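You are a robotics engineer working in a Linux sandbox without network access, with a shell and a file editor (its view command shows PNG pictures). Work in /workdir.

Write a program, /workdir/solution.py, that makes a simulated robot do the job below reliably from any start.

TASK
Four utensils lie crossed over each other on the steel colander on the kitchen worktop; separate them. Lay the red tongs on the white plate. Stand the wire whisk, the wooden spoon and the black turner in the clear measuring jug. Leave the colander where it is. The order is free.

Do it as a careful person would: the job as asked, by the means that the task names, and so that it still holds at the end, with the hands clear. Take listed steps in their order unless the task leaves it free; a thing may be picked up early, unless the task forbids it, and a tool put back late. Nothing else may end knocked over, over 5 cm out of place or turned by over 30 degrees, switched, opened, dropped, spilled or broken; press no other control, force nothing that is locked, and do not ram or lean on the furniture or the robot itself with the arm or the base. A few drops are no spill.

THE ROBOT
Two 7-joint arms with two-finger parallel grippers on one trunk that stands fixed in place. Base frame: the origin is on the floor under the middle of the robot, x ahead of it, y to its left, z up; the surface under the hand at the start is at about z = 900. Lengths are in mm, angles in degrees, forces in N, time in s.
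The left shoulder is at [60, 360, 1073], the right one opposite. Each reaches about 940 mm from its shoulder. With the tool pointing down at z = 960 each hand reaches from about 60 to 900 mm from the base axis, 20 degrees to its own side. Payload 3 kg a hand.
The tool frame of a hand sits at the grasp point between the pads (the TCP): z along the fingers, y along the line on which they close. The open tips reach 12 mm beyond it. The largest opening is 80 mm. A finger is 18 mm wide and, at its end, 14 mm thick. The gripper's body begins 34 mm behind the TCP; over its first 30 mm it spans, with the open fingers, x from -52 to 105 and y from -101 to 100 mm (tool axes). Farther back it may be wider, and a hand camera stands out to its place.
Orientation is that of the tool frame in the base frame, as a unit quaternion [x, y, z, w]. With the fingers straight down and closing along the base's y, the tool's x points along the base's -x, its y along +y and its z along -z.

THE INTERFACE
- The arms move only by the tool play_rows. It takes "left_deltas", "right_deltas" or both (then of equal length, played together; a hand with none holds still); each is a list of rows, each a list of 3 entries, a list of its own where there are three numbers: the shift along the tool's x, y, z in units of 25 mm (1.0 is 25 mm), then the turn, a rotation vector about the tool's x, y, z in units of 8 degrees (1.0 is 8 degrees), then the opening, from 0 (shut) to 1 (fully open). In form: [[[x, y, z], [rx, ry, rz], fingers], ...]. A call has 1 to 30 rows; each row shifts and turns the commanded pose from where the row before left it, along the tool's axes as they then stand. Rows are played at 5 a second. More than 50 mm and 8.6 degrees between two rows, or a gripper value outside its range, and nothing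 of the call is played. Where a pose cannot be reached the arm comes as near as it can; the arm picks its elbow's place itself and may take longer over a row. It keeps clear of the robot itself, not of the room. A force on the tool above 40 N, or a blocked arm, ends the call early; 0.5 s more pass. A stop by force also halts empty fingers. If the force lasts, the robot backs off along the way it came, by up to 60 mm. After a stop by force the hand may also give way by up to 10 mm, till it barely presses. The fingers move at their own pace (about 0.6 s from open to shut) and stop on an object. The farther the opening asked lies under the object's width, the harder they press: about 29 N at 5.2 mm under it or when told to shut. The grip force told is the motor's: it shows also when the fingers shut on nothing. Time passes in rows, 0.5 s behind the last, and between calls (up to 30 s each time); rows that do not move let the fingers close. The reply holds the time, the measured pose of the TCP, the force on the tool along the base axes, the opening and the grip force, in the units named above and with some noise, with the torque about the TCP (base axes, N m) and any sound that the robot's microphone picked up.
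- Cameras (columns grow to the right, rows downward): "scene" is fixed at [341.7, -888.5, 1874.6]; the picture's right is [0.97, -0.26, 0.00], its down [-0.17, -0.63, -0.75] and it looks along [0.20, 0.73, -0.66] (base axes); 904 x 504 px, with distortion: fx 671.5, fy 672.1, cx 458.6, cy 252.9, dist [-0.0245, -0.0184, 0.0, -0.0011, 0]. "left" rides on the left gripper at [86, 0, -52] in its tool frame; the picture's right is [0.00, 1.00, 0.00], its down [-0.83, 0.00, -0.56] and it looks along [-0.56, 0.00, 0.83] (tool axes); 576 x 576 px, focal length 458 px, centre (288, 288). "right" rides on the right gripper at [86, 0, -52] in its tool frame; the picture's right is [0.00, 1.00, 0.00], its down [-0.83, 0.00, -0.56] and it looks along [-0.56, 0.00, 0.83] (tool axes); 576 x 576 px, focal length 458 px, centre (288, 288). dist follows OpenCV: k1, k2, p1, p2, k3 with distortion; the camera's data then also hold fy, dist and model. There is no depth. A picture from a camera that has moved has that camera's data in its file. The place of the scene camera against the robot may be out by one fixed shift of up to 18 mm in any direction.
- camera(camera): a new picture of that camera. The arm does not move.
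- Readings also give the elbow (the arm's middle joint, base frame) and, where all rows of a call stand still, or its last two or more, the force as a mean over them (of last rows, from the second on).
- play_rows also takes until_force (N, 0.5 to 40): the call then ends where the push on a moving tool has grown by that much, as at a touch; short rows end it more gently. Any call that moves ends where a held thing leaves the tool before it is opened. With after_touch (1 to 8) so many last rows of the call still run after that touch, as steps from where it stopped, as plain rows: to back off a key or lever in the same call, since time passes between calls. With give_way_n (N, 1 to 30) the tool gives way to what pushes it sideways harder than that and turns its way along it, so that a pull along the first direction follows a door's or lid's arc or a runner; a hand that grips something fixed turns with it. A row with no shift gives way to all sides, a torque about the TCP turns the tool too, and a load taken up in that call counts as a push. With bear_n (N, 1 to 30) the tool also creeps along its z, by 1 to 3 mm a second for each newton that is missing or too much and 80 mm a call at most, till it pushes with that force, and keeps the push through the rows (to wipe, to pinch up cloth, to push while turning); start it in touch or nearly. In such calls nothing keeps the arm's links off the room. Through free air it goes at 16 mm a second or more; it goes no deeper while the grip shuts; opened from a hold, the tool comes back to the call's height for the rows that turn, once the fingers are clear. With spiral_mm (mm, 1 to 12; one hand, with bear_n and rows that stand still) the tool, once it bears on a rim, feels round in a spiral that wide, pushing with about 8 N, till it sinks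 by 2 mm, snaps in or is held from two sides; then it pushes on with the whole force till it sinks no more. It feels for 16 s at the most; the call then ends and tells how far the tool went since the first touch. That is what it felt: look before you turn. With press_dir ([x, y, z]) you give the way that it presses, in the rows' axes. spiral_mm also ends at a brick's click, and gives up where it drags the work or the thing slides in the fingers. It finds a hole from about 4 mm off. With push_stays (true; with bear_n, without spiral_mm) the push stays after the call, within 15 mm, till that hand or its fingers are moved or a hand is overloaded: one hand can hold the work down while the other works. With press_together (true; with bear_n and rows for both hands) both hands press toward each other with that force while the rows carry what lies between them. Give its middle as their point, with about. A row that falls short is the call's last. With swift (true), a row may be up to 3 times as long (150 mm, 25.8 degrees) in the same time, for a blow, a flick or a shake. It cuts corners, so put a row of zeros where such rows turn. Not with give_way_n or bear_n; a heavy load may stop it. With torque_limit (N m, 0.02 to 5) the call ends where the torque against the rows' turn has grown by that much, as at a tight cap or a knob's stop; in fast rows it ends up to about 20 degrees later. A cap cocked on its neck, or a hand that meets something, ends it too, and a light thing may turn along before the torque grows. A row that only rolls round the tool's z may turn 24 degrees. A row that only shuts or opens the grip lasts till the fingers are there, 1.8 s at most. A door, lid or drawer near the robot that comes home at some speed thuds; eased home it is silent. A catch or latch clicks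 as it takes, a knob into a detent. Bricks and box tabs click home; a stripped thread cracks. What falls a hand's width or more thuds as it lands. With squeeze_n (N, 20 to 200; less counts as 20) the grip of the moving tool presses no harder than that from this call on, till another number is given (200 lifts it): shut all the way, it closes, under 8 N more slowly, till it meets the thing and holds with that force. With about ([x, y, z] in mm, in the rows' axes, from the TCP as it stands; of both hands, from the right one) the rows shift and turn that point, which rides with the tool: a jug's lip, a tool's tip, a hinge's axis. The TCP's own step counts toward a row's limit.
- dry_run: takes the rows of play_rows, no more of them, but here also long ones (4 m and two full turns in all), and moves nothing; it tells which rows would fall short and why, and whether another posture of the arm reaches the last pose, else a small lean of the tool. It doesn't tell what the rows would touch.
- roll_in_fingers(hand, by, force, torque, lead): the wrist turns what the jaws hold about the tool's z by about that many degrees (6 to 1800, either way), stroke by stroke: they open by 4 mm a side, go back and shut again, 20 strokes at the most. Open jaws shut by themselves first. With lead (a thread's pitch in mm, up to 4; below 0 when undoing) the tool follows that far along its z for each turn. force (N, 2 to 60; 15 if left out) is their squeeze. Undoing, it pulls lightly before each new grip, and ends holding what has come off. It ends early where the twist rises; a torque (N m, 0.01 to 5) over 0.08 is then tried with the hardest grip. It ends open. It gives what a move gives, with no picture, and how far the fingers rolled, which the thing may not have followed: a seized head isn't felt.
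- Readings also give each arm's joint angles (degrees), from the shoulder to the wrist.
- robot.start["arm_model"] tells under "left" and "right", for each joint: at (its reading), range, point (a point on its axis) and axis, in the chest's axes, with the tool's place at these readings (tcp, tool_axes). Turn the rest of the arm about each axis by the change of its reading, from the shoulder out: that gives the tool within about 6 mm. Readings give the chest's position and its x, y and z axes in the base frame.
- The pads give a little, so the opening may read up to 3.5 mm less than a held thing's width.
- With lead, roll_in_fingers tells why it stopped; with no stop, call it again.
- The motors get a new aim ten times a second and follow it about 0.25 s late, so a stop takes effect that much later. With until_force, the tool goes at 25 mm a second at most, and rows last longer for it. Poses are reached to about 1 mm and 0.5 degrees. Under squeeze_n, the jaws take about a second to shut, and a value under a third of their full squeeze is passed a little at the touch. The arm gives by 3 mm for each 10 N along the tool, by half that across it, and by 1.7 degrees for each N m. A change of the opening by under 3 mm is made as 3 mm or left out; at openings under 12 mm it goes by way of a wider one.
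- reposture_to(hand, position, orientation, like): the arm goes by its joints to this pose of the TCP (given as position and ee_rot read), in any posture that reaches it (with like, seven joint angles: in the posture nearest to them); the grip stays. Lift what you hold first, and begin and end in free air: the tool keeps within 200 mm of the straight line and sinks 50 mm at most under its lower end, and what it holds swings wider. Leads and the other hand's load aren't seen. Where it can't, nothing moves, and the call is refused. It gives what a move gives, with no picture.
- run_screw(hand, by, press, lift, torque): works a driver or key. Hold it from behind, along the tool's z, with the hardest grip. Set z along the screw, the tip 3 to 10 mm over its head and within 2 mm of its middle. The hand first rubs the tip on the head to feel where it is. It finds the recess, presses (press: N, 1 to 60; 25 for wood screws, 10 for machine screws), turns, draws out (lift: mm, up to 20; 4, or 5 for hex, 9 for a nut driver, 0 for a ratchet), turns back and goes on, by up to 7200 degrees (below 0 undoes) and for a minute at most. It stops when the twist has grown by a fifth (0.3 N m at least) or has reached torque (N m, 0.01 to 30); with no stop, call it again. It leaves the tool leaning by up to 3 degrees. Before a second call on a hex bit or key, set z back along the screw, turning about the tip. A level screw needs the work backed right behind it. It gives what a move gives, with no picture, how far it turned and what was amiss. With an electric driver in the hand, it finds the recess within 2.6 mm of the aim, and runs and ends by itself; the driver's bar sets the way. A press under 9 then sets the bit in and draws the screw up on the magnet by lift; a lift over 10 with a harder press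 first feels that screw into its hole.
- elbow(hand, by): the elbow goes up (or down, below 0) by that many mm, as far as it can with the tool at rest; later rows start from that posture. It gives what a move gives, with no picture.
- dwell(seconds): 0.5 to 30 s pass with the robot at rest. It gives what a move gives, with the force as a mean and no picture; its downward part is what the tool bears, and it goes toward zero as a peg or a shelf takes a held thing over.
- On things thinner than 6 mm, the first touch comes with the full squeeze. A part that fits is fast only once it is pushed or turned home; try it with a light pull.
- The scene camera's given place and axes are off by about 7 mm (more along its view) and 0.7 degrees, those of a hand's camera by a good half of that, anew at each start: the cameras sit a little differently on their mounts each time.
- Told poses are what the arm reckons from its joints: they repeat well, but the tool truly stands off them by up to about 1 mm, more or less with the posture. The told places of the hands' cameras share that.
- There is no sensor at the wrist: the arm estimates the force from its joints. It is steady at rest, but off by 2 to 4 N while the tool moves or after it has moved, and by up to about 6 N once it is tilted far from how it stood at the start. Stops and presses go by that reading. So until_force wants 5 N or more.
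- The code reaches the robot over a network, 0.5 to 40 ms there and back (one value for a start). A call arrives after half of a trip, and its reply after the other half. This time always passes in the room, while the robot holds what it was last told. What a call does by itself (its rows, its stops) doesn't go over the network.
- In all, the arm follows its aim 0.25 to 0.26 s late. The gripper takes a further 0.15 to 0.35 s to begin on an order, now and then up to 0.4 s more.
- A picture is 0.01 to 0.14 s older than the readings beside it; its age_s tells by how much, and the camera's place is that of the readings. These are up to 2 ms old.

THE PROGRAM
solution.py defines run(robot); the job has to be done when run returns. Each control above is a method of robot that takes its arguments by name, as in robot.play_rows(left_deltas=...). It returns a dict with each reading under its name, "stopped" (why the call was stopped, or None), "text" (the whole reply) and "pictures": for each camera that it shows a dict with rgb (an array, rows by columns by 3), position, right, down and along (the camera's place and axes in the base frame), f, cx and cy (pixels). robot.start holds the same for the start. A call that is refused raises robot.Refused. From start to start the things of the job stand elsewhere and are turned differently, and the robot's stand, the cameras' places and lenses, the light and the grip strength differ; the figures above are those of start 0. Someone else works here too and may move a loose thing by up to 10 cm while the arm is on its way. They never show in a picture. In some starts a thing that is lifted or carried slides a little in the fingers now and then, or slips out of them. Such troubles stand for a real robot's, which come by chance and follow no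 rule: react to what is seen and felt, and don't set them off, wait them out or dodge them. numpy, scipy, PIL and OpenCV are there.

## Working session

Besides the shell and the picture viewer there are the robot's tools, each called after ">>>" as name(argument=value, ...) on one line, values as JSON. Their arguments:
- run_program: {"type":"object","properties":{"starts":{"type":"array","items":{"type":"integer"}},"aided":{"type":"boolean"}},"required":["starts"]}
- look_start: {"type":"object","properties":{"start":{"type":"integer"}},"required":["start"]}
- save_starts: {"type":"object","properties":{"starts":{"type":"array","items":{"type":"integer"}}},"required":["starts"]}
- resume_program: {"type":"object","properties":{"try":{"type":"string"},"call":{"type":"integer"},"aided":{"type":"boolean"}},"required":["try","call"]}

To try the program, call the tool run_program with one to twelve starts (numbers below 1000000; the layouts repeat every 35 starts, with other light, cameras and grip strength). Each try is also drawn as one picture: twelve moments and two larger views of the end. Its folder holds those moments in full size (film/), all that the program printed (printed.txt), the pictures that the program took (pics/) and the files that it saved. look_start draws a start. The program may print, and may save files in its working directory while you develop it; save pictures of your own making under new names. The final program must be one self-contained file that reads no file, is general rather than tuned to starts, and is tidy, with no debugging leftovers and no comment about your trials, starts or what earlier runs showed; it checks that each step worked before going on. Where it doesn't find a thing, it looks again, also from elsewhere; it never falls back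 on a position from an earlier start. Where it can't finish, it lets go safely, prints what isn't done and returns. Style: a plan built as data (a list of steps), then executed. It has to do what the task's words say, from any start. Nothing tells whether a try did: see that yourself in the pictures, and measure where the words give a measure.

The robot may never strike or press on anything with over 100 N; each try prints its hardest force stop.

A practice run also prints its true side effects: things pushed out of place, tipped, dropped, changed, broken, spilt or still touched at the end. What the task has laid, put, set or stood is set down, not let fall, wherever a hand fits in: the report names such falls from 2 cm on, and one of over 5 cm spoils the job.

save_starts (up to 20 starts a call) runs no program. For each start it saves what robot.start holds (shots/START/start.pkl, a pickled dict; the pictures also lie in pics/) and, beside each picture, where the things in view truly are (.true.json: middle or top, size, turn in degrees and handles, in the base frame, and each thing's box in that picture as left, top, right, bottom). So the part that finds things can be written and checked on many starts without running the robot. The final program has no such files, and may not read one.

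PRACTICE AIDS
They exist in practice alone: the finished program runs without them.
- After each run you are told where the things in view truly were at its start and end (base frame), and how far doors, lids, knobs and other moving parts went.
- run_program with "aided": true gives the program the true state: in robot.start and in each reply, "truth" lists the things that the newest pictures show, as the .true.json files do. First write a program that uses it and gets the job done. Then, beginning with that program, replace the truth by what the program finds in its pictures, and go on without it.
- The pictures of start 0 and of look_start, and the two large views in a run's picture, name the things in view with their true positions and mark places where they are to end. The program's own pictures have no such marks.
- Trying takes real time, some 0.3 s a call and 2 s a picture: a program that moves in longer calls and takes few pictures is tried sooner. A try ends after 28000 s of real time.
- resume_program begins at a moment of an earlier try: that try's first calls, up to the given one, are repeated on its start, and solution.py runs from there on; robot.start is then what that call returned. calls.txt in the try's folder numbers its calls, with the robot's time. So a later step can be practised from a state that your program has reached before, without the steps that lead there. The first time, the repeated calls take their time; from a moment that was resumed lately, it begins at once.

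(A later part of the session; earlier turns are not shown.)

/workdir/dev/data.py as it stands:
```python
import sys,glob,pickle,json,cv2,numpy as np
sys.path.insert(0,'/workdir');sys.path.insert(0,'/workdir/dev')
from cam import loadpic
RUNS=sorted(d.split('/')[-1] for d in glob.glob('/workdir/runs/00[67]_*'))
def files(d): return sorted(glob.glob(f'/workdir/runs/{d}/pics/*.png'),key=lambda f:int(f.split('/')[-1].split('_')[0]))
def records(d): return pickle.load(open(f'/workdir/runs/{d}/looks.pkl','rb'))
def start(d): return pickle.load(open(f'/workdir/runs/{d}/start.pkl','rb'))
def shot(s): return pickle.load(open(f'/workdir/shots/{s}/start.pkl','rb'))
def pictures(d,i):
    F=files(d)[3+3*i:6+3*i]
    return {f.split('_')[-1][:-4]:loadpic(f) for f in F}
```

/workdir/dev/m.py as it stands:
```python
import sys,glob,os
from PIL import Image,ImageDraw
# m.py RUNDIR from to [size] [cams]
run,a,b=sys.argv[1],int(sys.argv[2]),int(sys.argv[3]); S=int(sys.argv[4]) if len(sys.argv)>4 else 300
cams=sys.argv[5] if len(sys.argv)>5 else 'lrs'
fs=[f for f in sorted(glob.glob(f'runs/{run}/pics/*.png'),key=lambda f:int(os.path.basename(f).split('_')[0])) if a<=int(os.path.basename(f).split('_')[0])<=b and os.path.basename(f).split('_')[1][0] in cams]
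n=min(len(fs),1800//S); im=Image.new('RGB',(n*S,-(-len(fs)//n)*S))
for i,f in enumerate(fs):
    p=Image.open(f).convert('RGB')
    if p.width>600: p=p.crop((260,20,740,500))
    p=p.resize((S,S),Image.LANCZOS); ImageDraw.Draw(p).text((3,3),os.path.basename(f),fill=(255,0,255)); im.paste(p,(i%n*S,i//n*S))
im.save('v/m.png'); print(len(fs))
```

```bash
cd /workdir; cat dev/st.py; cat dev/feas.py; cat dev/lg.py; cat dev/brief.py
```

```text
import sys;sys.path.insert(0,'/workdir/dev')
from data import *
import lib
from lib import *
np.set_printoptions(precision=1,suppress=True,linewidth=170)
def build(x):
    if type(x) is dict and x.get('_type')=='Grasp': x.setdefault('met',x['in_hand']);x.setdefault('skew',0)
    if type(x) is dict and x.get('_type')=='Visit': x.setdefault('rise',100*UP)
    if type(x) is dict and x.get('_type')=='Places' and 'rise' in x: x['rises']=x.pop('rise')
    if type(x) is dict and '_type' in x: return getattr(lib,x['_type'])(**{k:build(v) for k,v in x.items() if k!='_type'})
    return {k:build(v) for k,v in x.items()} if type(x) is dict else [build(v) for v in x] if type(x) is list else x
class Rob:
    class Refused(Exception): pass
    def __init__(s,d): s.start=start(d)
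def job_at(d,call,step=None):
    S=[s for s in pickle.load(open(f'/workdir/runs/{d}/trace.pkl','rb'))['states'] if s['call']==call and step in (None,s['step'])][0];S=build(S)
    cal=Eyes.calibrate;Eyes.calibrate=lambda *a:None;j=Job(Rob(d));Eyes.calibrate=cal
    j.layout.kitchen=S['layout'].kitchen;j.layout.things.update(S['layout'].things);j.rig.now=S['now'];j.rig.mounts=S['mounts'];j.route=S['route'];j.held=S['held'];j.in_hand=S.get('in_hand');return j
def desc(v):
    g = inverse(v.grasp.in_hand); z = g[:3, 2]
    return f"{v.hand[0]}{g[0,3]:.0f}p{np.degrees(np.arcsin(z[0])):.0f}r{np.degrees(np.arctan2(z[1],-z[2])):.0f}{'s%d' % v.grasp.skew if v.grasp.skew else ''}:{v.cost:.1f}"
# feas.py starts... : offline routes for whole layouts from the truth
import sys,time;sys.path.insert(0,'/workdir/dev')
from st import *
from truth import things,true_kitchen,fill
def lay(s): return fill(Layout(true_kitchen(s,pose,turn)),things(s),pose,turn)
if __name__=='__main__':
  for s in map(int,sys.argv[1:]):
    L=lay(s);arms={h:Arm(h,shot(s)) for h in HANDS};row=[];t=time.time();left=['tongs','whisk','spoon','turner']
    if len(L.things)<7: print(s,'incomplete',list(L.things));continue
    for n in list(left):
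        left.remove(n);G=goal_places(n,L,arms,left);R=transfers(arms,n,L,G,G.cost.min(initial=FAR)+REGRASP_COST,())
        if G.bars: row.append(f'{n} BARS {G.bars}')
        if not R: row.append(n[:2]+' NONE');del L.things[n];continue
        r=R[0];row.append(f"{n[:2]} {desc(r.pick)}>{r.places.where[:2]}{r.place.cost:.1f}"+(f"/{np.hypot(*r.place.rise[:2]):.0f}" if r.places.where=='jug' else ''))
        if r.places.where=='jug': L.things[n]=settled(n,L.things['jug'],lean_way(L.things['jug'],r.place.at))
        else: del L.things[n]
    print(s,*row,f'{time.time()-t:.0f}s',sep=' | ',flush=True)
# lg.py run from to [names]: log between call numbers, perception rows cut to the names (two letters each)
import sys,re
d,a,b=sys.argv[1],int(sys.argv[2]),int(sys.argv[3]);names=sys.argv[4].split(',') if len(sys.argv)>4 else []
n=0
for l in open(f'/workdir/runs/{d}/log.txt'):
    l=l.rstrip();m=re.match(r'\s*#(\d+)',l)
    if m: n=int(m[1])
    if not a<=n<=b: continue
    if l.startswith('    E'):
        m=re.match(r'    (E\d+ \w+) v\d+ t\d+ (.*)',l);keep=[p for p in m[2].split('|') if p[:2] in names or (p[:2]=='sh' and m[2][:2] in names)]
        if keep: print('   ',m[1],'|'.join(keep))
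    else:
        l=re.sub(r' tcp .*','',l);l=re.sub(r'\.0\b','',l);l=re.sub(r'; the commanded.*','',l);l=re.sub(r'\[[^\]]*\] -> ','',l);l=re.sub(r' +',' ',l)
        print(l[:150])
# brief.py runprefix : one line for each utensil move
import sys,re,glob
for d in sorted(glob.glob(f'/workdir/runs/{sys.argv[1]}*')):
    print('==',d.split('/')[-1],end='');step=None
    for l in open(d+'/log.txt'):
        l=l.rstrip()
        if m:=re.match(r'#(\d+) t\d+ (\w+) ?(\w*)',l):
            step=m[2]
            if step in('choose_route','survey','choose_slide'): print(f'\n  #{m[1]}',m[3][:2] or 'survey',end=' ')
            elif step=='choose_place': print('CP',end=' ')
            elif step=='put': print('>',end=' ')
        elif l.startswith('  route') and step in('choose_route','choose_slide'): print(*l.split()[1:3],end=' ')
        elif m:=re.search(r'E\d+ fin .*shift( UNSURE)? h(\d+)',l): print('h'+m[2]+('?' if m[1] else ''),end=' ')
        elif m:=re.match(r'\s+(TROUBLE|CHANGE) (.*)',l): print('['+m[2][:44]+']',end=' ')
        elif m:=re.match(r'\s+#(\d+) (REFUSED|STOPPED|SOUND)(.*)',l): print(f'{m[2]}#{m[1]}',end=' ')
        elif l.startswith('real'): print('\n ',l)
```

```bash
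cd /workdir; ls runs/027_start1014/pics | grep png | wc -l; python3 dev/m.py 027_start1014 100 760 200 s
```

```text
747
100
```

View /workdir/v/m.png

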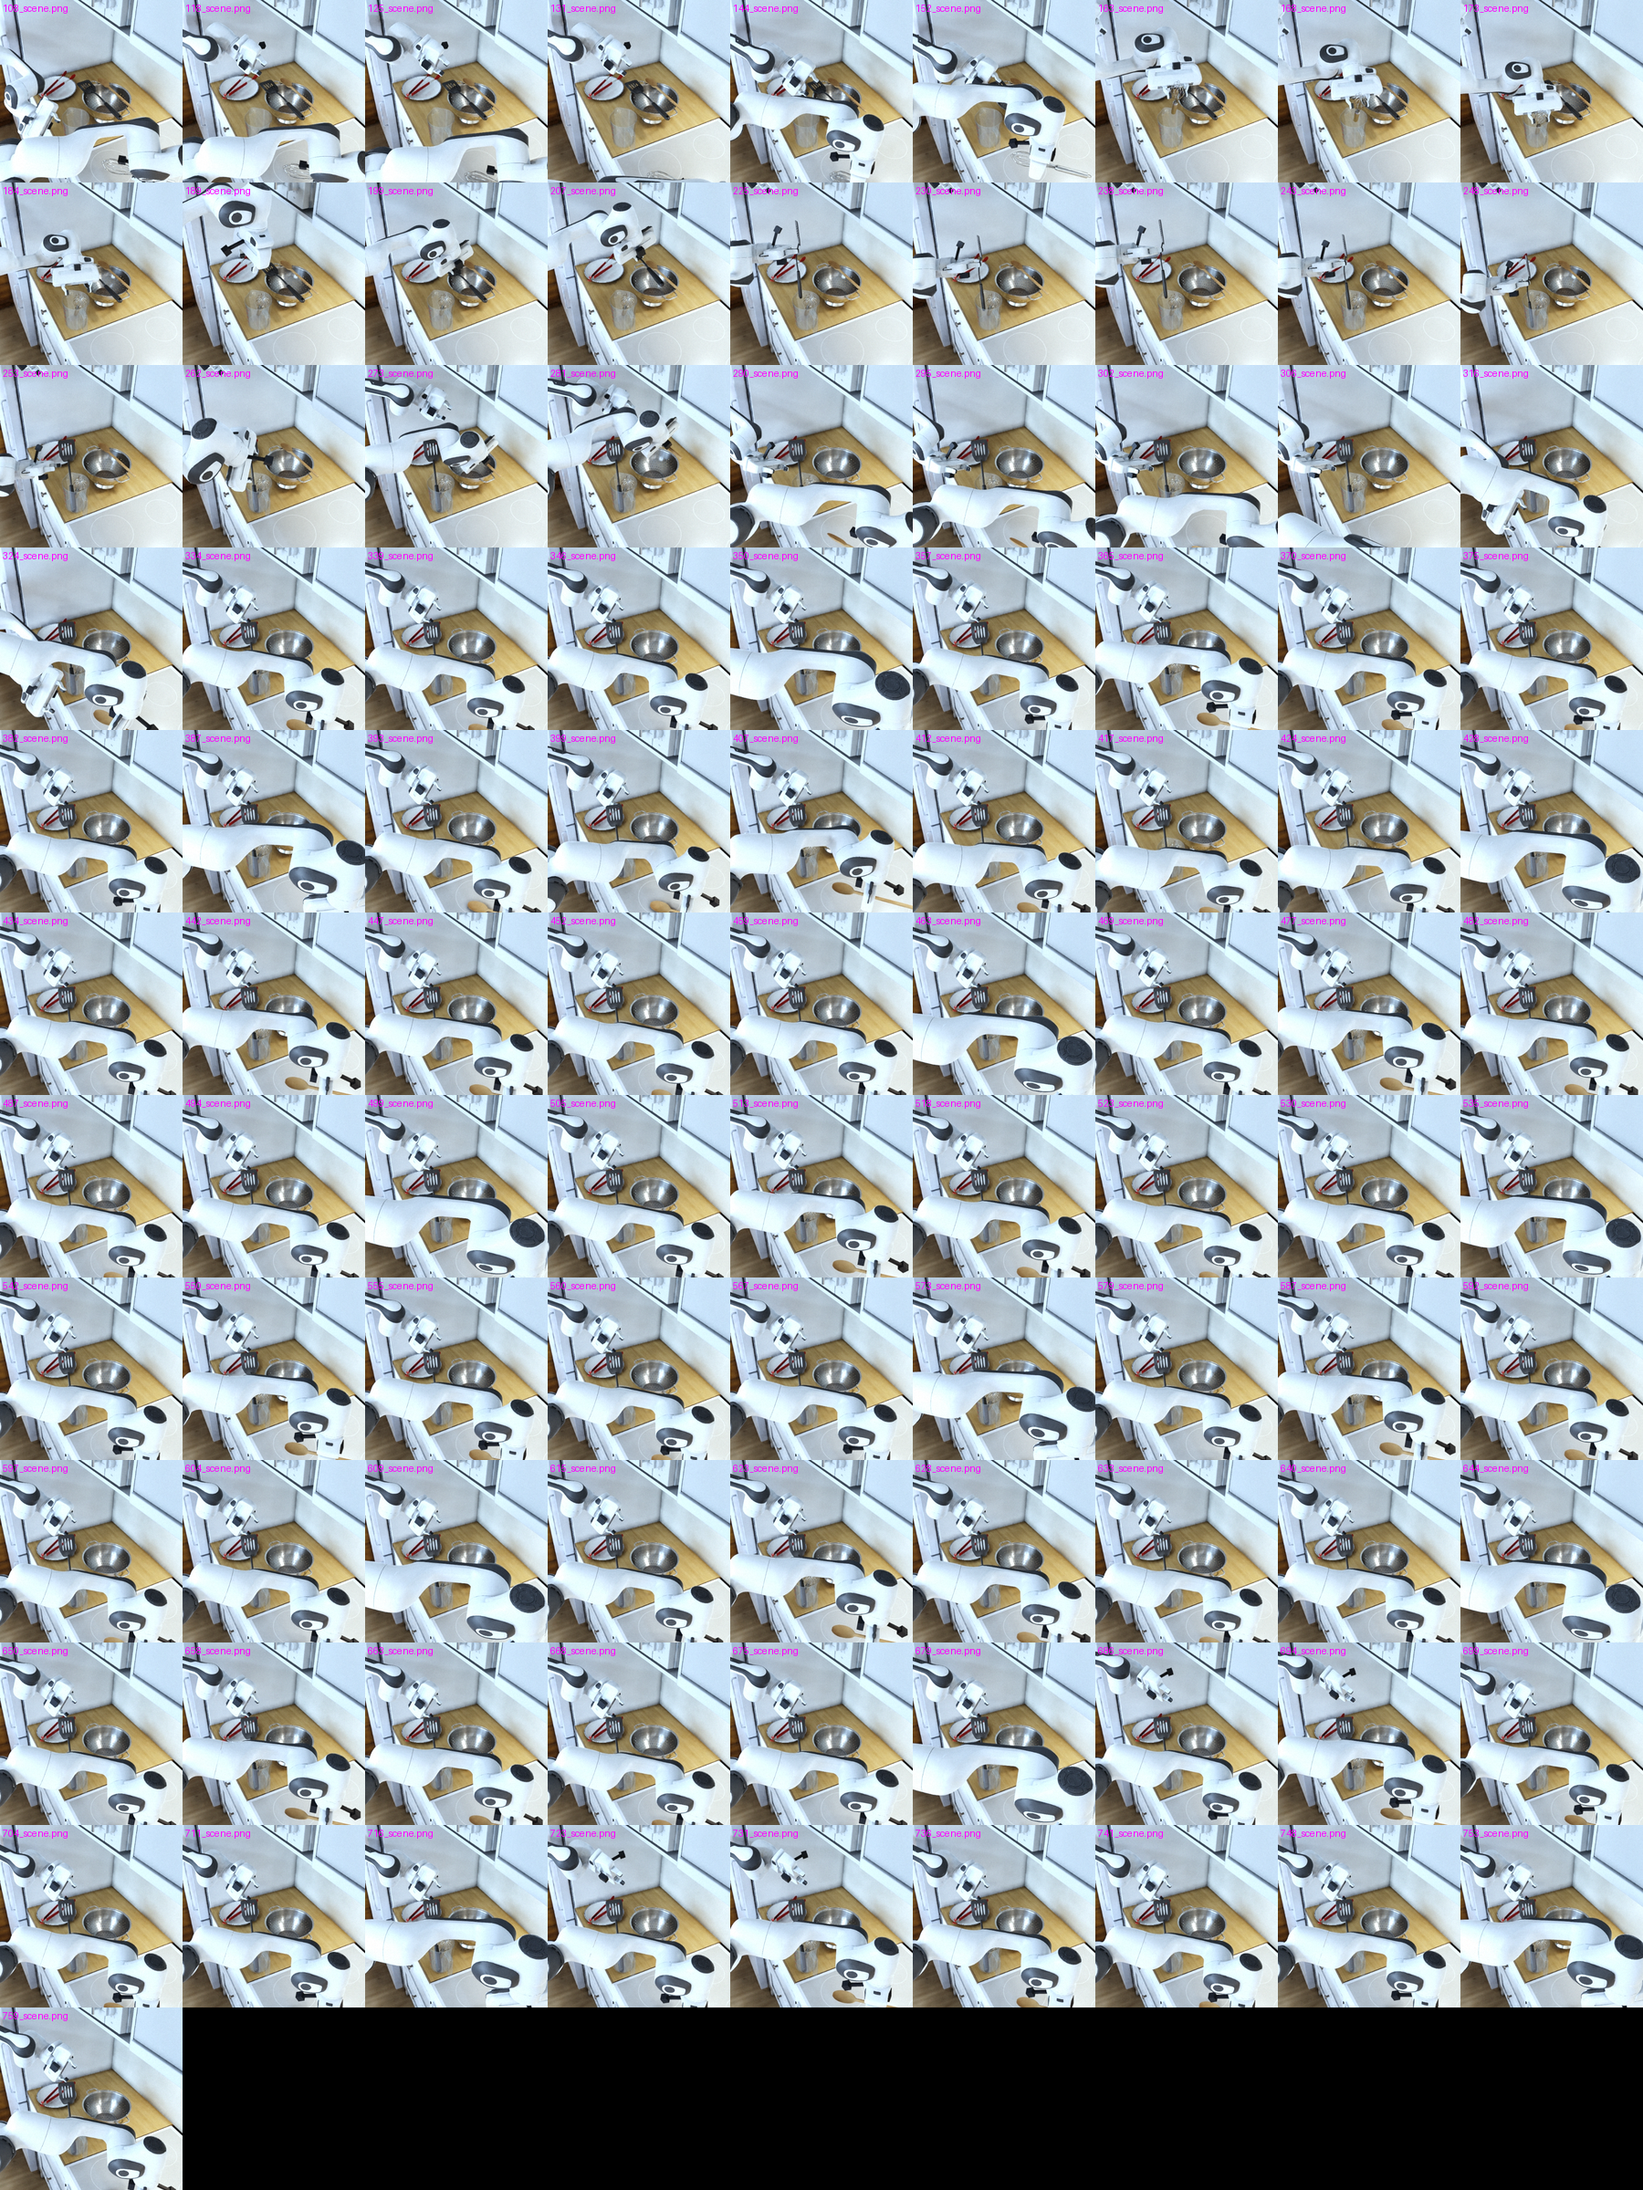

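```bash
cd /workdir; python3 dev/m.py 027_start1014 244 325 300 lr; cat dev/data.py; cat dev/truth.py | head -60
```

```text
22
import sys,glob,pickle,json,cv2,numpy as np
sys.path.insert(0,'/workdir');sys.path.insert(0,'/workdir/dev')
from cam import loadpic
RUNS=sorted(d.split('/')[-1] for d in glob.glob('/workdir/runs/00[67]_*'))
def files(d): return sorted(glob.glob(f'/workdir/runs/{d}/pics/*.png'),key=lambda f:int(f.split('/')[-1].split('_')[0]))
def records(d): return pickle.load(open(f'/workdir/runs/{d}/looks.pkl','rb'))
def start(d): return pickle.load(open(f'/workdir/runs/{d}/start.pkl','rb'))
def shot(s): return pickle.load(open(f'/workdir/shots/{s}/start.pkl','rb'))
def pictures(d,i):
    F=files(d)[3+3*i:6+3*i]
    return {f.split('_')[-1][:-4]:loadpic(f) for f in F}
import json,pickle,numpy as np
NAMES={'tongs':'tongs','whisk':'whisk','wooden spoon':'spoon','turner':'turner'}
def things(s):
    T={}
    for c in ('scene','left','right'):
        for t in json.load(open(f'/workdir/shots/{s%35}/pics/000_{c}.true.json'))['things']: T[t['name']]=t
    return T
OFF={1:(150,-100),13:(150,-100),28:(100,-100),31:(100,-100),32:(100,-50)}
def true_kitchen(s,pose,turn):
    T=things(s);s%=35
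    if s==18: 
        R=turn('z',45);return pose(np.array([591,642,0])+R@[1030-722,382-136,0],R)
    if s in OFF: return pose((1030+OFF[s][0],382+OFF[s][1],0))
    for n,r in {'microwave door':(722,136),'hood light switch':(725,-280),'microwave power dial':(694,-89),'microwave timer dial':(694,-89)}.items():
        if n in T: return pose((1030+T[n]['centre'][0]-r[0],382+T[n]['centre'][1]-r[1],0))
def true_utensil(t,pose,turn):
    n=NAMES[t['name']];c=np.array(t['centre']);h=np.array(t['handles'][0])
    if n=='tongs':
        R=turn('ZY',t['yaw'],1.5);return pose(h-R[:,0]*129,R)
    x=c-h+[0,0,{'whisk':0,'spoon':-1,'turner':1}[n]];x/=np.linalg.norm(x)
    if n=='whisk' and abs(x[2])<0.5: x=turn('ZY',t['yaw'],-np.degrees(np.arcsin(x[2])))[:,0]
    y=np.cross([0,0,1],x);y/=np.linalg.norm(y);R=np.column_stack([x,y,np.cross(x,y)])
    return pose(h-x*{'whisk':65,'spoon':90,'turner':58}[n],R)
def fill(L,T,pose,turn):
    if 'colander' in T: L.things['colander']=pose(T['colander']['centre'][:2]+[0],turn('z',T['colander']['yaw']))
    if 'measuring jug' in T:
        R=turn('z',T['measuring jug']['yaw']);L.things['jug']=pose(np.array(T['measuring jug']['centre'][:2]+[0])-15*R[:,0],R)
    if 'dinner plate' in T: L.things['plate']=pose(T['dinner plate']['centre'][:2]+[0])
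    for k,n in NAMES.items():
        if k in T: L.things[n]=true_utensil(T[k],pose,turn)
    return L
```

View /workdir/v/m.png

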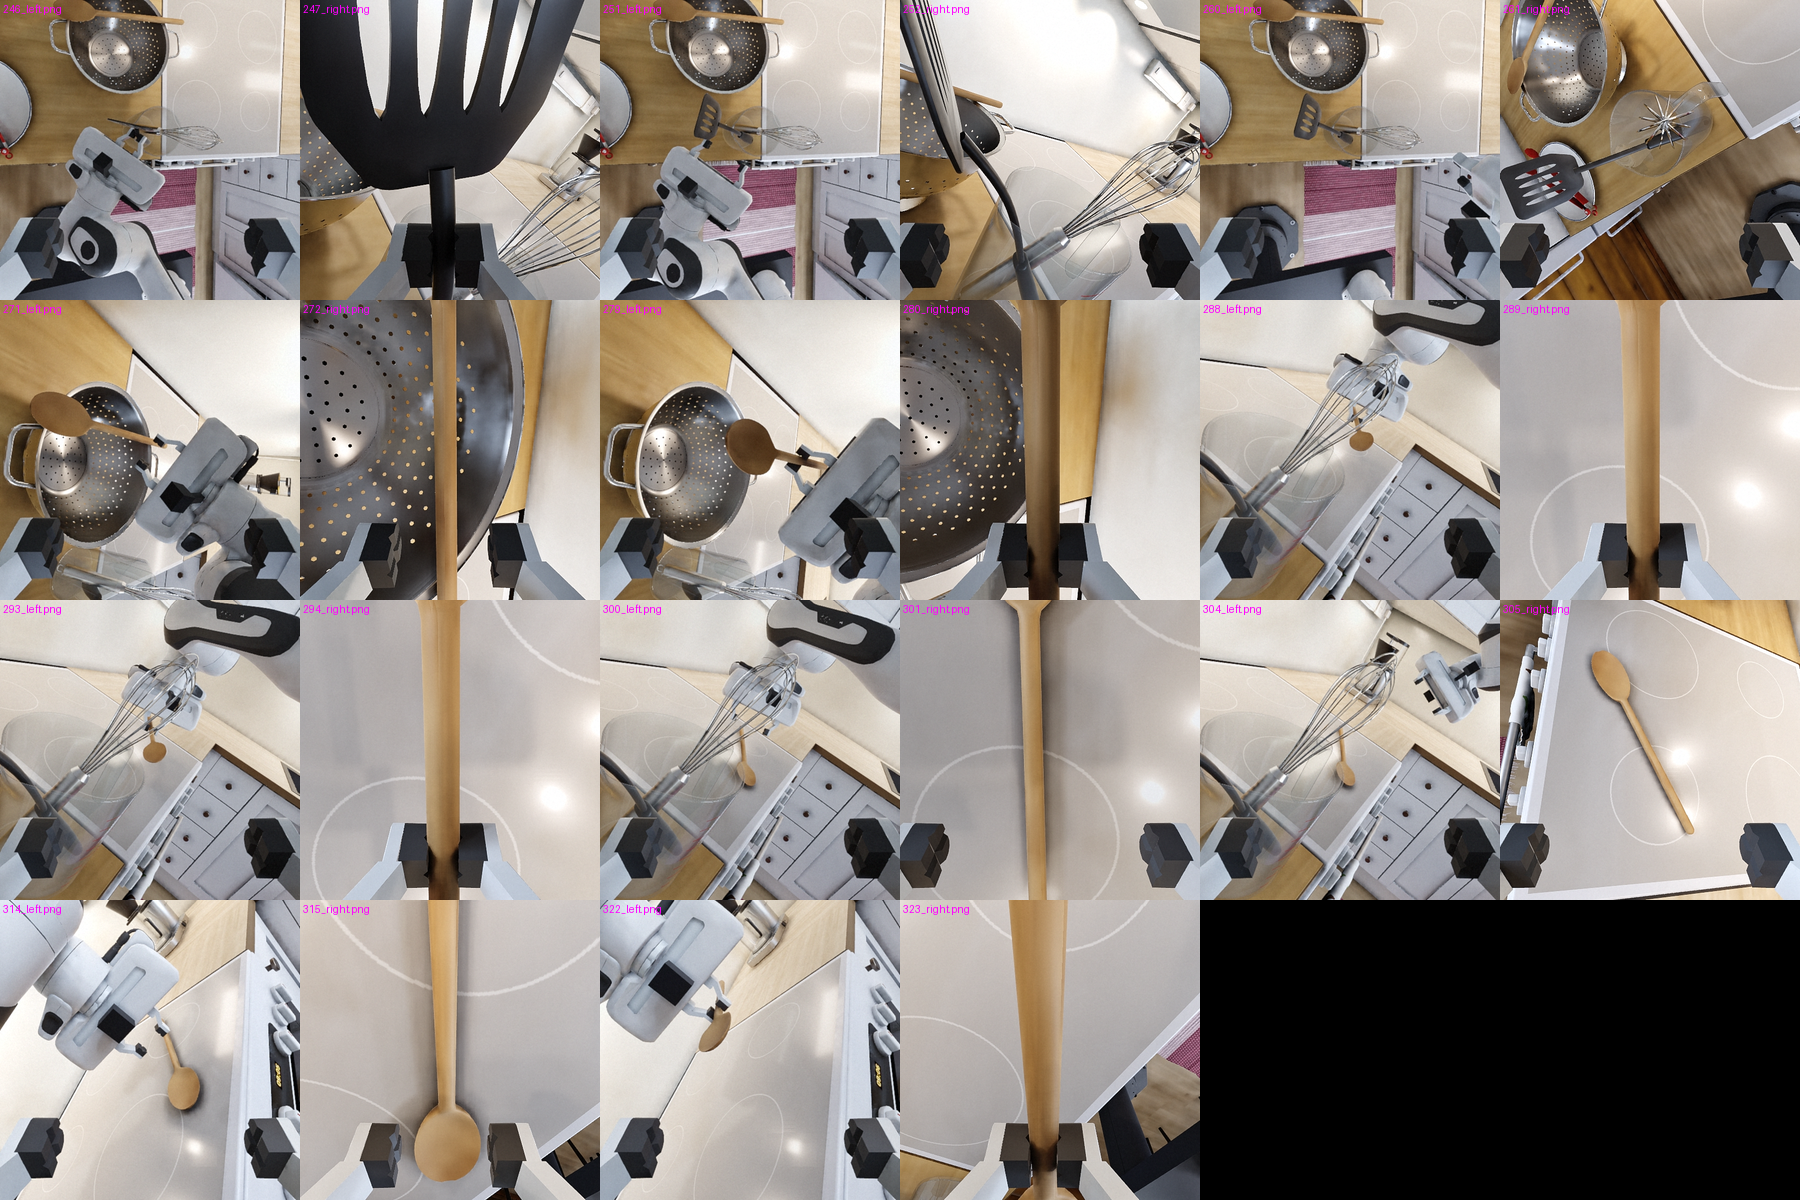

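```bash
cd /workdir; export OMP_NUM_THREADS=1 OPENBLAS_NUM_THREADS=1; cat src/p7_eyes.py; cat dev/cam.py
```

```text
def no_bias(_):
    return 0.0


class Match:
    """Fits a shape to several views at once.  bias(poses) adds what is known beforehand to their evidence."""

    def __init__(self, shape, views, rng, blockers=np.zeros((0, 4)), kitchen=None):
        self.shape, self.rng = shape, rng
        self.views = [(view, view.cover(blockers, kitchen)) for view in views]

    def evidence(self, poses, tolerance):
        """The evidence of all views for each pose."""
        return in_batches(lambda some: sum(view.evidence(self.shape, some, tolerance, cover)[0].sum(1)
                                           for view, cover in self.views), poses, 1200)

    def around(self, at, size, count):
        """Poses scattered round at."""
        steps = self.rng.normal(size=at.shape[:-2] + (count, 6)) * self.shape.freedom * size
        steps[..., 0, :] = 0
        return at[..., None, :, :] @ nudges(steps, self.shape.middle)

    def search(self, poses, tolerance, keep, bias=no_bias):
        """Let the best of the poses improve step by step, ever fewer of them, till one is left."""
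        poses, finest = poses[np.argsort(-self.evidence(poses, tolerance))[:keep]], tolerance / 4
        while len(poses) > 1:
            tried = self.around(poses, tolerance / 2, int(np.clip(2400 / len(poses), 16, 60)))
            flat = tried.reshape(-1, 4, 4)
            scores = (self.evidence(flat, tolerance) + bias(flat)).reshape(len(poses), -1)
            best = np.argsort(-scores.max(1))[:int(0.55 * len(poses))]
            poses, tolerance = tried[best, scores.argmax(1)[best]], max(0.8 * tolerance, finest)
        return self.polish(poses[0], tolerance, bias)

    def polish(self, at, tolerance, bias):
        """The best pose close to at, turned any way round the shape's axis."""
        def rate(poses):
            return self.evidence(poses, tolerance) + bias(poses)

        if self.shape.freedom[3:] @ self.shape.axis:
            spun = at @ nudges(np.outer(np.arange(0, 360, 4), np.append([0, 0, 0], self.shape.axis)))
            at = spun[rate(spun).argmax()]
        for tolerance in (tolerance, 0.4 * tolerance):
            step = climb(lambda steps: rate(at @ nudges(steps, self.shape.middle)),
                         self.shape.freedom * tolerance, self.rng)
            at = at @ nudges(step, self.shape.middle)
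        return at

    def finding(self, at, bias=no_bias):
        score, shown = sum(view.evidence(self.shape, at[None], 1.0, cover)[:, 0] for view, cover in self.views)
        overall = score.sum() / (shown.sum() + 0.1)
        return Finding(at, score.sum() + np.sum(bias(at[None])), shown.sum(),
                       ((score + 0.1 * overall) / (shown + 0.1)).min())

    def find(self, poses, tolerance, keep, bias=no_bias):
        return self.finding(self.search(poses, tolerance, keep, bias), bias)


@dataclass
class Finding:
    at: np.ndarray
    score: float            # evidence and bias, to compare findings by
    shown: float            # how much of the outline the views show: 1 for all of it in one near view
    quality: float          # evidence for what is shown, on the outline's weaker side

    @property
    def certainty(self):
        return min(self.quality, self.score / (self.shown + 0.5))


# ---------------------------------------------------------------------------------- where things may be

def nearness(old, stations, weight):
    """A bias for poses whose stations (distance along the axis, leeway) stay where they were."""
    points, leeway = np.outer([s[0] for s in stations], [1, 0, 0]), np.array([s[1] for s in stations])

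    def bias(poses):
        square = ((apply(poses, points) - apply(old, points)) ** 2).sum(-1)
        spin = 1 - poses[:, :3, 1] @ old[:3, 1]
        return -weight * ((square / (square + leeway ** 2)).sum(-1) + np.minimum(8 * spin, 1.2))
    return bias


def pinched(tool, in_hand):
    """A bias for poses in which a held utensil has done no more than turn and slide between the pads."""
    def nearest(local):
        axis, origin = local[..., :3, 0], local[..., :3, 3]
        return origin - dot(origin, axis)[..., None] * axis

    def bias(poses):
        local = inverse(tool) @ poses
        off = (nearest(local) - nearest(in_hand) * [1, 0, 1]) / [8, 2.5, 8]
        return -0.02 * ((local[:, 1, 0] / 0.07) ** 2 + dot(off, off))
    return bias


def support(name, obstacles):
    """A bias for poses in which both halves of the utensil rest on something.

    A handle must not lie where the worktop's front edge, the hob's frame or another handle could pass for it.
    """
    balls = UTENSILS[name].balls
    halves = balls[balls[:, 0] < UTENSILS[name].balance], balls[balls[:, 0] >= UTENSILS[name].balance]

    def bias(poses):
        gaps = np.array([obstacles.gap_at(poses, half) for half in halves])
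        x, y, z = apply(inverse(obstacles.kitchen) @ poses, np.outer((20, UTENSILS[name].balance), (1, 0, 0))).T
        mistaken = (x[1] < WORKTOP[0] + 18) | (np.abs(y - WORKTOP[1] + 11) < 10).all(0) | (gaps[0] < -11)
        afloat = sum(weight * gaps ** 2 / (gaps ** 2 + size ** 2) for weight, size in ((0.08, 3), (0.15, 18)))
        return -afloat.sum(0) - (mistaken & (z[1] < TOP + 30))
    return bias


def spots_on_top(kitchen, count, rng):
    return apply(kitchen, rng.uniform((WORKTOP[0] + 25, -1100, 0), (-30, -30, 0), (count, 3)))


def spots_round(centre, radius, count, rng):
    return centre + radius * np.sqrt(rng.random((count, 1))) * heading(rng.uniform(0, 360, count))


def lying(name, middles, rng):
    """Poses of a utensil that lies about level, its middle at these points."""
    count, utensil = len(middles), UTENSILS[name]
    spin = rng.normal(0, 6, count) + 180 * (name == "turner") * (rng.random(count) < 0.2)
    rotation = turn("ZYX", rng.uniform(0, 360, count), rng.normal(-utensil.slope, 1.5, count), spin)
    return pose(middles, rotation) @ pose((-utensil.length / 2, 0, 0))


def leaning(name, centre, wall, reach, count, rng, upended=0.35):
    """Poses of a utensil that leans on a vessel's rim, one end resting within reach of its centre."""
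    foot = spots_round(centre, reach, count, rng)
    foot[:, 2] = np.interp(np.hypot(*(foot - centre).T[:2]), *wall.T, right=TOP) + 7
    axis = unit(centre + (wall[-1, 0] - 5) * heading(rng.uniform(0, 360, count)) + (wall[-1, 1] + 6) * UP - foot)
    head_down = rng.random((count, 1)) < upended
    foot, axis = foot + head_down * UTENSILS[name].length * axis, np.where(head_down, -axis, axis)
    return pose(foot, turn("ZYX", np.degrees(np.arctan2(axis[:, 1], axis[:, 0])), -np.degrees(np.arcsin(axis[:, 2])),
                           rng.uniform(0, 360, count)))


def propped(name, feet, rng):
    """Poses of a utensil with either end at these points, and the other held up by something."""
    count = len(feet)
    head_down = 180 * (rng.random(count) < 0.35)
    slanted = pose(feet, turn("ZY", rng.uniform(0, 360, count), -rng.uniform(10, 60, count)))
    return slanted @ pose(np.outer(head_down > 0, (UTENSILS[name].length, 0, 0)),
                          turn("ZX", head_down, rng.uniform(0, 360, count)))


def guesses(name, layout, rng):
    """Groups of poses that a thing may have, the likeliest group first."""
    if name in VESSELS:
        yield pose(spots_on_top(layout.kitchen, 30000, rng), turn("z", rng.uniform(0, 360, 30000)))
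        return
    centres = {vessel: layout.things[vessel][:3, 3] for vessel in VESSELS if vessel in layout.things}
    if "colander" in centres:
        heights = rng.uniform(1029, 1053, (40000, 1))
        yield lying(name, spots_round(centres["colander"], 135, len(heights), rng) + heights * UP, rng)
    if "jug" in centres:
        yield leaning(name, centres["jug"], JUG_WALL, JUG_FOOT - 6, 15000, rng)
    if "plate" in centres:
        yield np.concatenate([lying(name, spots_round(centres["plate"], 110, 20000, rng) + (PLATE_RIM + 10) * UP, rng),
                              leaning(name, centres["plate"], PLATE_WALL, 300, 15000, rng)])
    yield lying(name, spots_on_top(layout.kitchen, 120000, rng) + (TOP + 8 + 2.5 * UTENSILS[name].slope) * UP, rng)
    if "colander" in centres:
        yield np.concatenate([leaning(name, centres["colander"], COLANDER_WALL, reach, 40000, rng)
                              for reach in (110, 340)])
        yield propped(name, spots_round(centres["colander"], 380, 150000, rng) + (TOP + 8) * UP, rng)


def displaced(name, at, count, rng):
    """Poses of a thing that has been pushed a little way."""
    middle = apply(at, SHAPES[name].middle[None])[0] * [1, 1, 0]
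    return pose(spots_round(middle, 115, count, rng), turn("z", rng.normal(0, 20, count))) @ shifted(at, -middle)


def apart(name, one, other):
    """How far a thing's ends are in one pose from where they are in another."""
    ends = (0, UTENSILS[name].length if name in UTENSILS else 0)
    return np.linalg.norm(on_axis(one, *ends) - on_axis(other, *ends), axis=1).max()


def tidied(name, at):
    """A utensil's pose with z as far up as its symmetry allows, and at rest on the worktop if it all but is."""
    if name not in UTENSILS:
        return at
    if name == "whisk":
        at = at @ pose(rotation=turn("x", np.degrees(np.arctan2(-at[2, 1], at[2, 2]))))
    elif name != "turner" and at[2, 2] < 0:
        at = at @ pose(rotation=turn("x", 180))
    balance = np.array([UTENSILS[name].balance, 0, 0])
    roll, pitch = grid(np.arange(-12, 13, 3) * (name != "whisk"), np.arange(-3, 3.1, 0.25))
    rocked = at @ nudges(np.column_stack([np.zeros((len(roll), 3)), roll, pitch, 0 * roll]), balance)
    rested = resting(name, rocked, TOP)
    lowest = rested[apply(rested, balance[None])[:, 0, 2].argmin()]
    return lowest if apart(name, at, lowest) < 9 else at


# ---------------------------------------------------------------------------------- the eyes

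LOOKING_ORDER = ("colander", "plate", "jug", "spoon", "turner", "tongs", "whisk")     # what bears others comes first
GOOD_QUALITY = {"kitchen": 0.15, "colander": 0.15, "plate": 0.35, "jug": 0.16,
                "spoon": 0.18, "turner": 0.13, "tongs": 0.16, "whisk": 0.26}
COLANDER_SHELL = np.array([(*r * heading(way)[:2], z, 13)
                           for r, z in ((60, 925), (80, 945), (93, 968), (101, 990), (104, 1010))
                           for way in np.arange(0.0, 360, 11)])


def outweighs(name, new, old):
    """Whether the views speak so clearly for a new finding that it replaces an older or likelier one."""
    return new.score - old.score > GOOD_QUALITY[name] * (1 + new.shown - old.shown)


def either_way(name, match, found, bias):
    """The finding, or a better one with the utensil end for end."""
    if name not in UTENSILS:
        return found
    turned = found.at @ pose((UTENSILS[name].length, 0, 0), turn("z", 180))
    slid = turned @ pose(np.outer(np.arange(-60, 61, 20), (1, 0, 0)))
    other = match.find(match.around(slid, 10, 400).reshape(-1, 4, 4), 6, 30, bias)
    return other if other.score > 1.05 * found.score else found


class Eyes:
    """Keeps the layout up to date with what the cameras show."""

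    def __init__(self, rig, layout):
        self.rig, self.layout = rig, layout
        self.rng = np.random.default_rng(0)
        self.views = []
        self.seen = set()           # the things that the latest views bear out
        self.missed = set()         # those that they would show, but do not
        self.set_down = set()       # the utensils whose place is known from setting them down
        self.carried = {}           # the pose of a utensil that is in a hand
        for hand in HANDS:
            self.calibrate(hand, View(hand, rig.robot.start["pictures"][hand], rig.camera(hand)))

    def calibrate(self, hand, view):
        """Find where a hand's camera really sits from how it shows the open fingers."""
        match = Match(PADS, [view], self.rng)
        pads = match.find(match.around(self.rig.tool(hand), 6, 20000), 0.8, 60)
        if pads.quality > 0.2:
            self.rig.mounts[hand] = inverse(pads.at) @ view.camera

    def add_views(self, cameras=CAMERAS):
        robot = np.concatenate([self.rig.body(hand, opening=self.rig.width(hand), spare=0) for hand in HANDS])
        self.views += [View(name, self.rig.robot.camera(camera=name)["pictures"][name], self.rig.camera(name), robot)
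                       for name in cameras]

    def renew_views(self):
        self.views, self.carried = [], {}
        self.seen.clear()
        self.missed.clear()
        self.add_views()

    def match(self, name, views=None, shape=None):
        """A match for the thing that takes no account of what other things hide."""
        blockers = [np.zeros((0, 4))]
        for other, at in {**self.layout.things, **self.carried}.items():
            if other != name and other in UTENSILS:
                blockers.append(placed(UTENSILS[other].balls, at))
            elif other != name and other == "colander":
                blockers.append(placed(COLANDER_SHELL, at))
        return Match(shape or SHAPES[name], views or self.views, self.rng, np.concatenate(blockers),
                     None if name == "kitchen" else self.layout.kitchen)

    def bias(self, name):
        if name not in UTENSILS:
            return no_bias
        return support(name, surroundings(self.layout, LOOKING_ORDER[LOOKING_ORDER.index(name):]))

    def find_kitchen(self):
        """Find the worktop before the robot, and with it how the scene camera really stands; gives whether it did."""
        count, near = 60000, self.match("kitchen", [view for view in self.views if view.name in HANDS])
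        stands = pose(self.rng.uniform((-1450, -900, 0), (-750, 300, 0), (count, 3)),
                      turn("z", self.rng.uniform(-70, 70, count)))
        rough = self.match("kitchen").search(inverse(stands), 24, 300)
        found = near.find(near.around(rough, 14, 4000), 8, 60)
        if found.score > GOOD_QUALITY["kitchen"]:
            self.layout.kitchen = found.at
            for tolerance in (16, 8, 4):
                self.align("scene", tolerance)
        return self.layout.kitchen is not None

    def align(self, camera, tolerance):
        """Correct a camera's mount till its views show the known things where they are."""
        views = [view for view in self.views if view.name == camera]
        known = [(self.match(name, [view]), view.camera, at)
                 for name, at in {"kitchen": self.layout.kitchen, **self.layout.things}.items() for view in views]
        if camera in HANDS:
            fixed, spread = PADS.middle, np.array([0, 0, 0, 0.1, 0.1, 0.1])
        else:
            fixed = apply(self.layout.kitchen, SHAPES["kitchen"].middle[None])[0]
            spread = np.array([1, 1, 1.5, 0.06, 0.06, 0.06])
        pivot = apply(inverse(self.rig.mounts[camera]), fixed[None])[0]

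        def rate(steps):
            back = inverse(nudges(steps * spread * tolerance, pivot))
            return (sum(match.evidence(eye @ back @ inverse(eye) @ at, tolerance) for match, eye, at in known)
                    - 0.005 * dot(steps, steps))

        change = nudges(climb(rate, np.ones(6), self.rng, 8, 100) * spread * tolerance, pivot)
        self.rig.mounts[camera] = self.rig.mounts[camera] @ change
        for view in views:
            view.camera = view.camera @ change

    def adjust(self):
        """Make cameras and things agree, by turns."""
        for tolerance in (5, 3.5, 2.5, 2):
            for camera in CAMERAS:
                self.align(camera, tolerance)
            self.layout.kitchen = self.match("kitchen").polish(self.layout.kitchen, tolerance, no_bias)
            for name, at in self.layout.things.items():
                self.layout.things[name] = tidied(name, self.match(name).polish(at, tolerance, self.bias(name)))

    def update(self, names=LOOKING_ORDER):
        """Go over these things anew: forget what is plainly gone, and seek what is unknown or shows only faintly.

        What is still seen where it was set down is not sought elsewhere.
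        """
        for name in sorted(names, key=LOOKING_ORDER.index):
            found = self.follow(name) if name in self.layout.things else None
            if found and name in self.missed:
                del self.layout.things[name]
            if name not in self.layout.things:
                self.seek(name, None)
            elif found.shown > 0.6 and name not in self.set_down & self.seen:
                self.seek(name, found)

    def follow(self, name):
        """Find a thing about where it was; if it shows faintly there or has moved, a little way round as well."""
        old, good = self.layout.things[name], GOOD_QUALITY[name]
        match, bias = self.match(name), self.bias(name)
        stay = nearness(old, [(0, 5), (UTENSILS[name].length if name in UTENSILS else 0, 5)], 0.04)
        found = near = match.find(match.around(old, 4, 600), 4, 8, lambda poses: stay(poses) + bias(poses))
        if (near.quality < 1.6 * good or apart(name, old, near.at) > 12) and near.shown > 0.15:
            poses = [displaced(name, old, 6000, self.rng), match.around(old, 25, 6000)]
            if name in UTENSILS and old[2, 0] > 0.5 and "jug" in self.layout.things:
                poses.append(leaning(name, self.layout.things["jug"][:3, 3], JUG_WALL, JUG_FOOT - 6, 8000, self.rng, 0))
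            wide = match.find(np.concatenate(poses), 7, 60, bias)
            enough = 0.8 if name in UTENSILS else 0.45
            if outweighs(name, wide, near) and wide.certainty > good and wide.shown > enough:
                found = wide
        self.seen.discard(name)
        self.missed.discard(name)
        if found.quality > 0.7 * good:
            self.seen.add(name)
            before, after = match.evidence(np.array([old, found.at]), 4)
            refines = found.shown > 0.7 and apart(name, old, found.at) < 6
            if refines or before < min(0.3 + 0.6 * found.shown, 0.75) * after:
                self.layout.things[name] = tidied(name, found.at)
        elif found.quality < good / 2 and found.shown > 0.6:
            self.missed.add(name)
        return found

    def seek(self, name, known):
        """Find a thing wherever it may be, unless a known finding is beyond doubt; then see which way round it is."""
        match, bias, good, best = self.match(name), self.bias(name), GOOD_QUALITY[name], known
        glimpse = 1.2 if name in UTENSILS else 0        # seen so little, any long edge could pass for a utensil
        for group in guesses(name, self.layout, self.rng):
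            if best and best.certainty > 1.3 * good and best.shown > glimpse:
                break
            found = match.find(group, 8, 200, bias)
            if not best or outweighs(name, found, best):
                best = found
        best = either_way(name, match, best, bias)
        if best.certainty > good and best.shown > glimpse and (not known or outweighs(name, best, known)):
            self.layout.things[name] = tidied(name, best.at)
            self.seen.add(name)
            self.missed.discard(name)
            self.set_down.discard(name)

    def follow_all(self):
        for name in LOOKING_ORDER:
            if name in self.layout.things:
                self.follow(name)

    def find_in_hand(self, hand, name, old):
        """The pose of a held utensil in the tool frame, and whether the views leave no doubt of it."""
        views = [view for view in self.views if (view.name, name) != (hand, "whisk")]    # close up, wires are a maze
        match, tool = self.match(name, views, HELD_SHAPES[name]), self.rig.tool(hand)
        stay = nearness(tool @ old, [(inverse(old)[0, 3], 4), (0, 15), (UTENSILS[name].length, 15)], 0.04)
        pinch = pinched(tool, old)
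        steps = self.rng.normal(size=(12000, 6)) * (12, 1, 5, 3, 35, 3) * self.rng.random((12000, 1)) ** 0.6
        found = match.find(tool @ nudges(steps) @ old, 5, 100, lambda poses: stay(poses) + pinch(poses))
        new = realigned(old, inverse(tool) @ found.at) if found.quality > 0.85 * GOOD_QUALITY[name] else old
        self.carried = {name: tool @ new}
        return new, found.quality > 1.25 * GOOD_QUALITY[name] and found.shown > 0.5 and apart(name, old, new) < 15
import json,cv2,numpy as np
def loadpic(path):
    c=json.load(open(path[:-4]+'.json'));c={k:(np.array(v) if isinstance(v,list) else v) for k,v in c.items()}
    c['rgb']=cv2.imread(path)[...,::-1].copy();return c
def proj(c,P):
    d=np.asarray(P,float)-c['position'];z=d@c['along'];x=d@c['right']/z;y=d@c['down']/z
    if 'dist' in c:
        k1,k2,p1,p2,k3=c['dist'];r=x*x+y*y;g=1+k1*r+k2*r*r+k3*r**3
        x,y=x*g+2*p1*x*y+p2*(r+2*x*x),y*g+p1*(r+2*y*y)+2*p2*x*y
    return np.stack([c['cx']+c['f']*x,c['cy']+c.get('fy',c['f'])*y],-1),z
def ray(c,u,v):
    x,y=(u-c['cx'])/c['f'],(v-c['cy'])/c.get('fy',c['f'])
    if 'dist' in c:
        x,y=cv2.undistortPoints(np.array([[[x,y]]],float),np.eye(3),c['dist'])[0,0]
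    d=c['along']+x*c['right']+y*c['down'];return d/np.linalg.norm(d)
def tri(obs):
    A=np.zeros((3,3));b=np.zeros(3)
    for c,u,v in obs:
        d=ray(c,u,v);M=np.eye(3)-np.outer(d,d);A+=M;b+=M@c['position']
    p=np.linalg.solve(A,b);return p.round(1),[np.round(np.linalg.norm(proj(c,p)[0]-[u,v]),1).item() for c,u,v in obs]
def onz(c,u,v,z):
    d=ray(c,u,v);return (c['position']+d*(z-c['position'][2])/d[2]).round(1)
def ortho(c,x0,x1,y0,y1,z,res=1.):
    X,Y=np.meshgrid(np.arange(x1,x0,-res),np.arange(y1,y0,-res),indexing='ij')
    uv,d=proj(c,np.stack([X,Y,np.full_like(X,z)],-1));uv[d<1]=-9
    return cv2.remap(c['rgb'],uv[...,0].astype('f4'),uv[...,1].astype('f4'),cv2.INTER_LINEAR)
```

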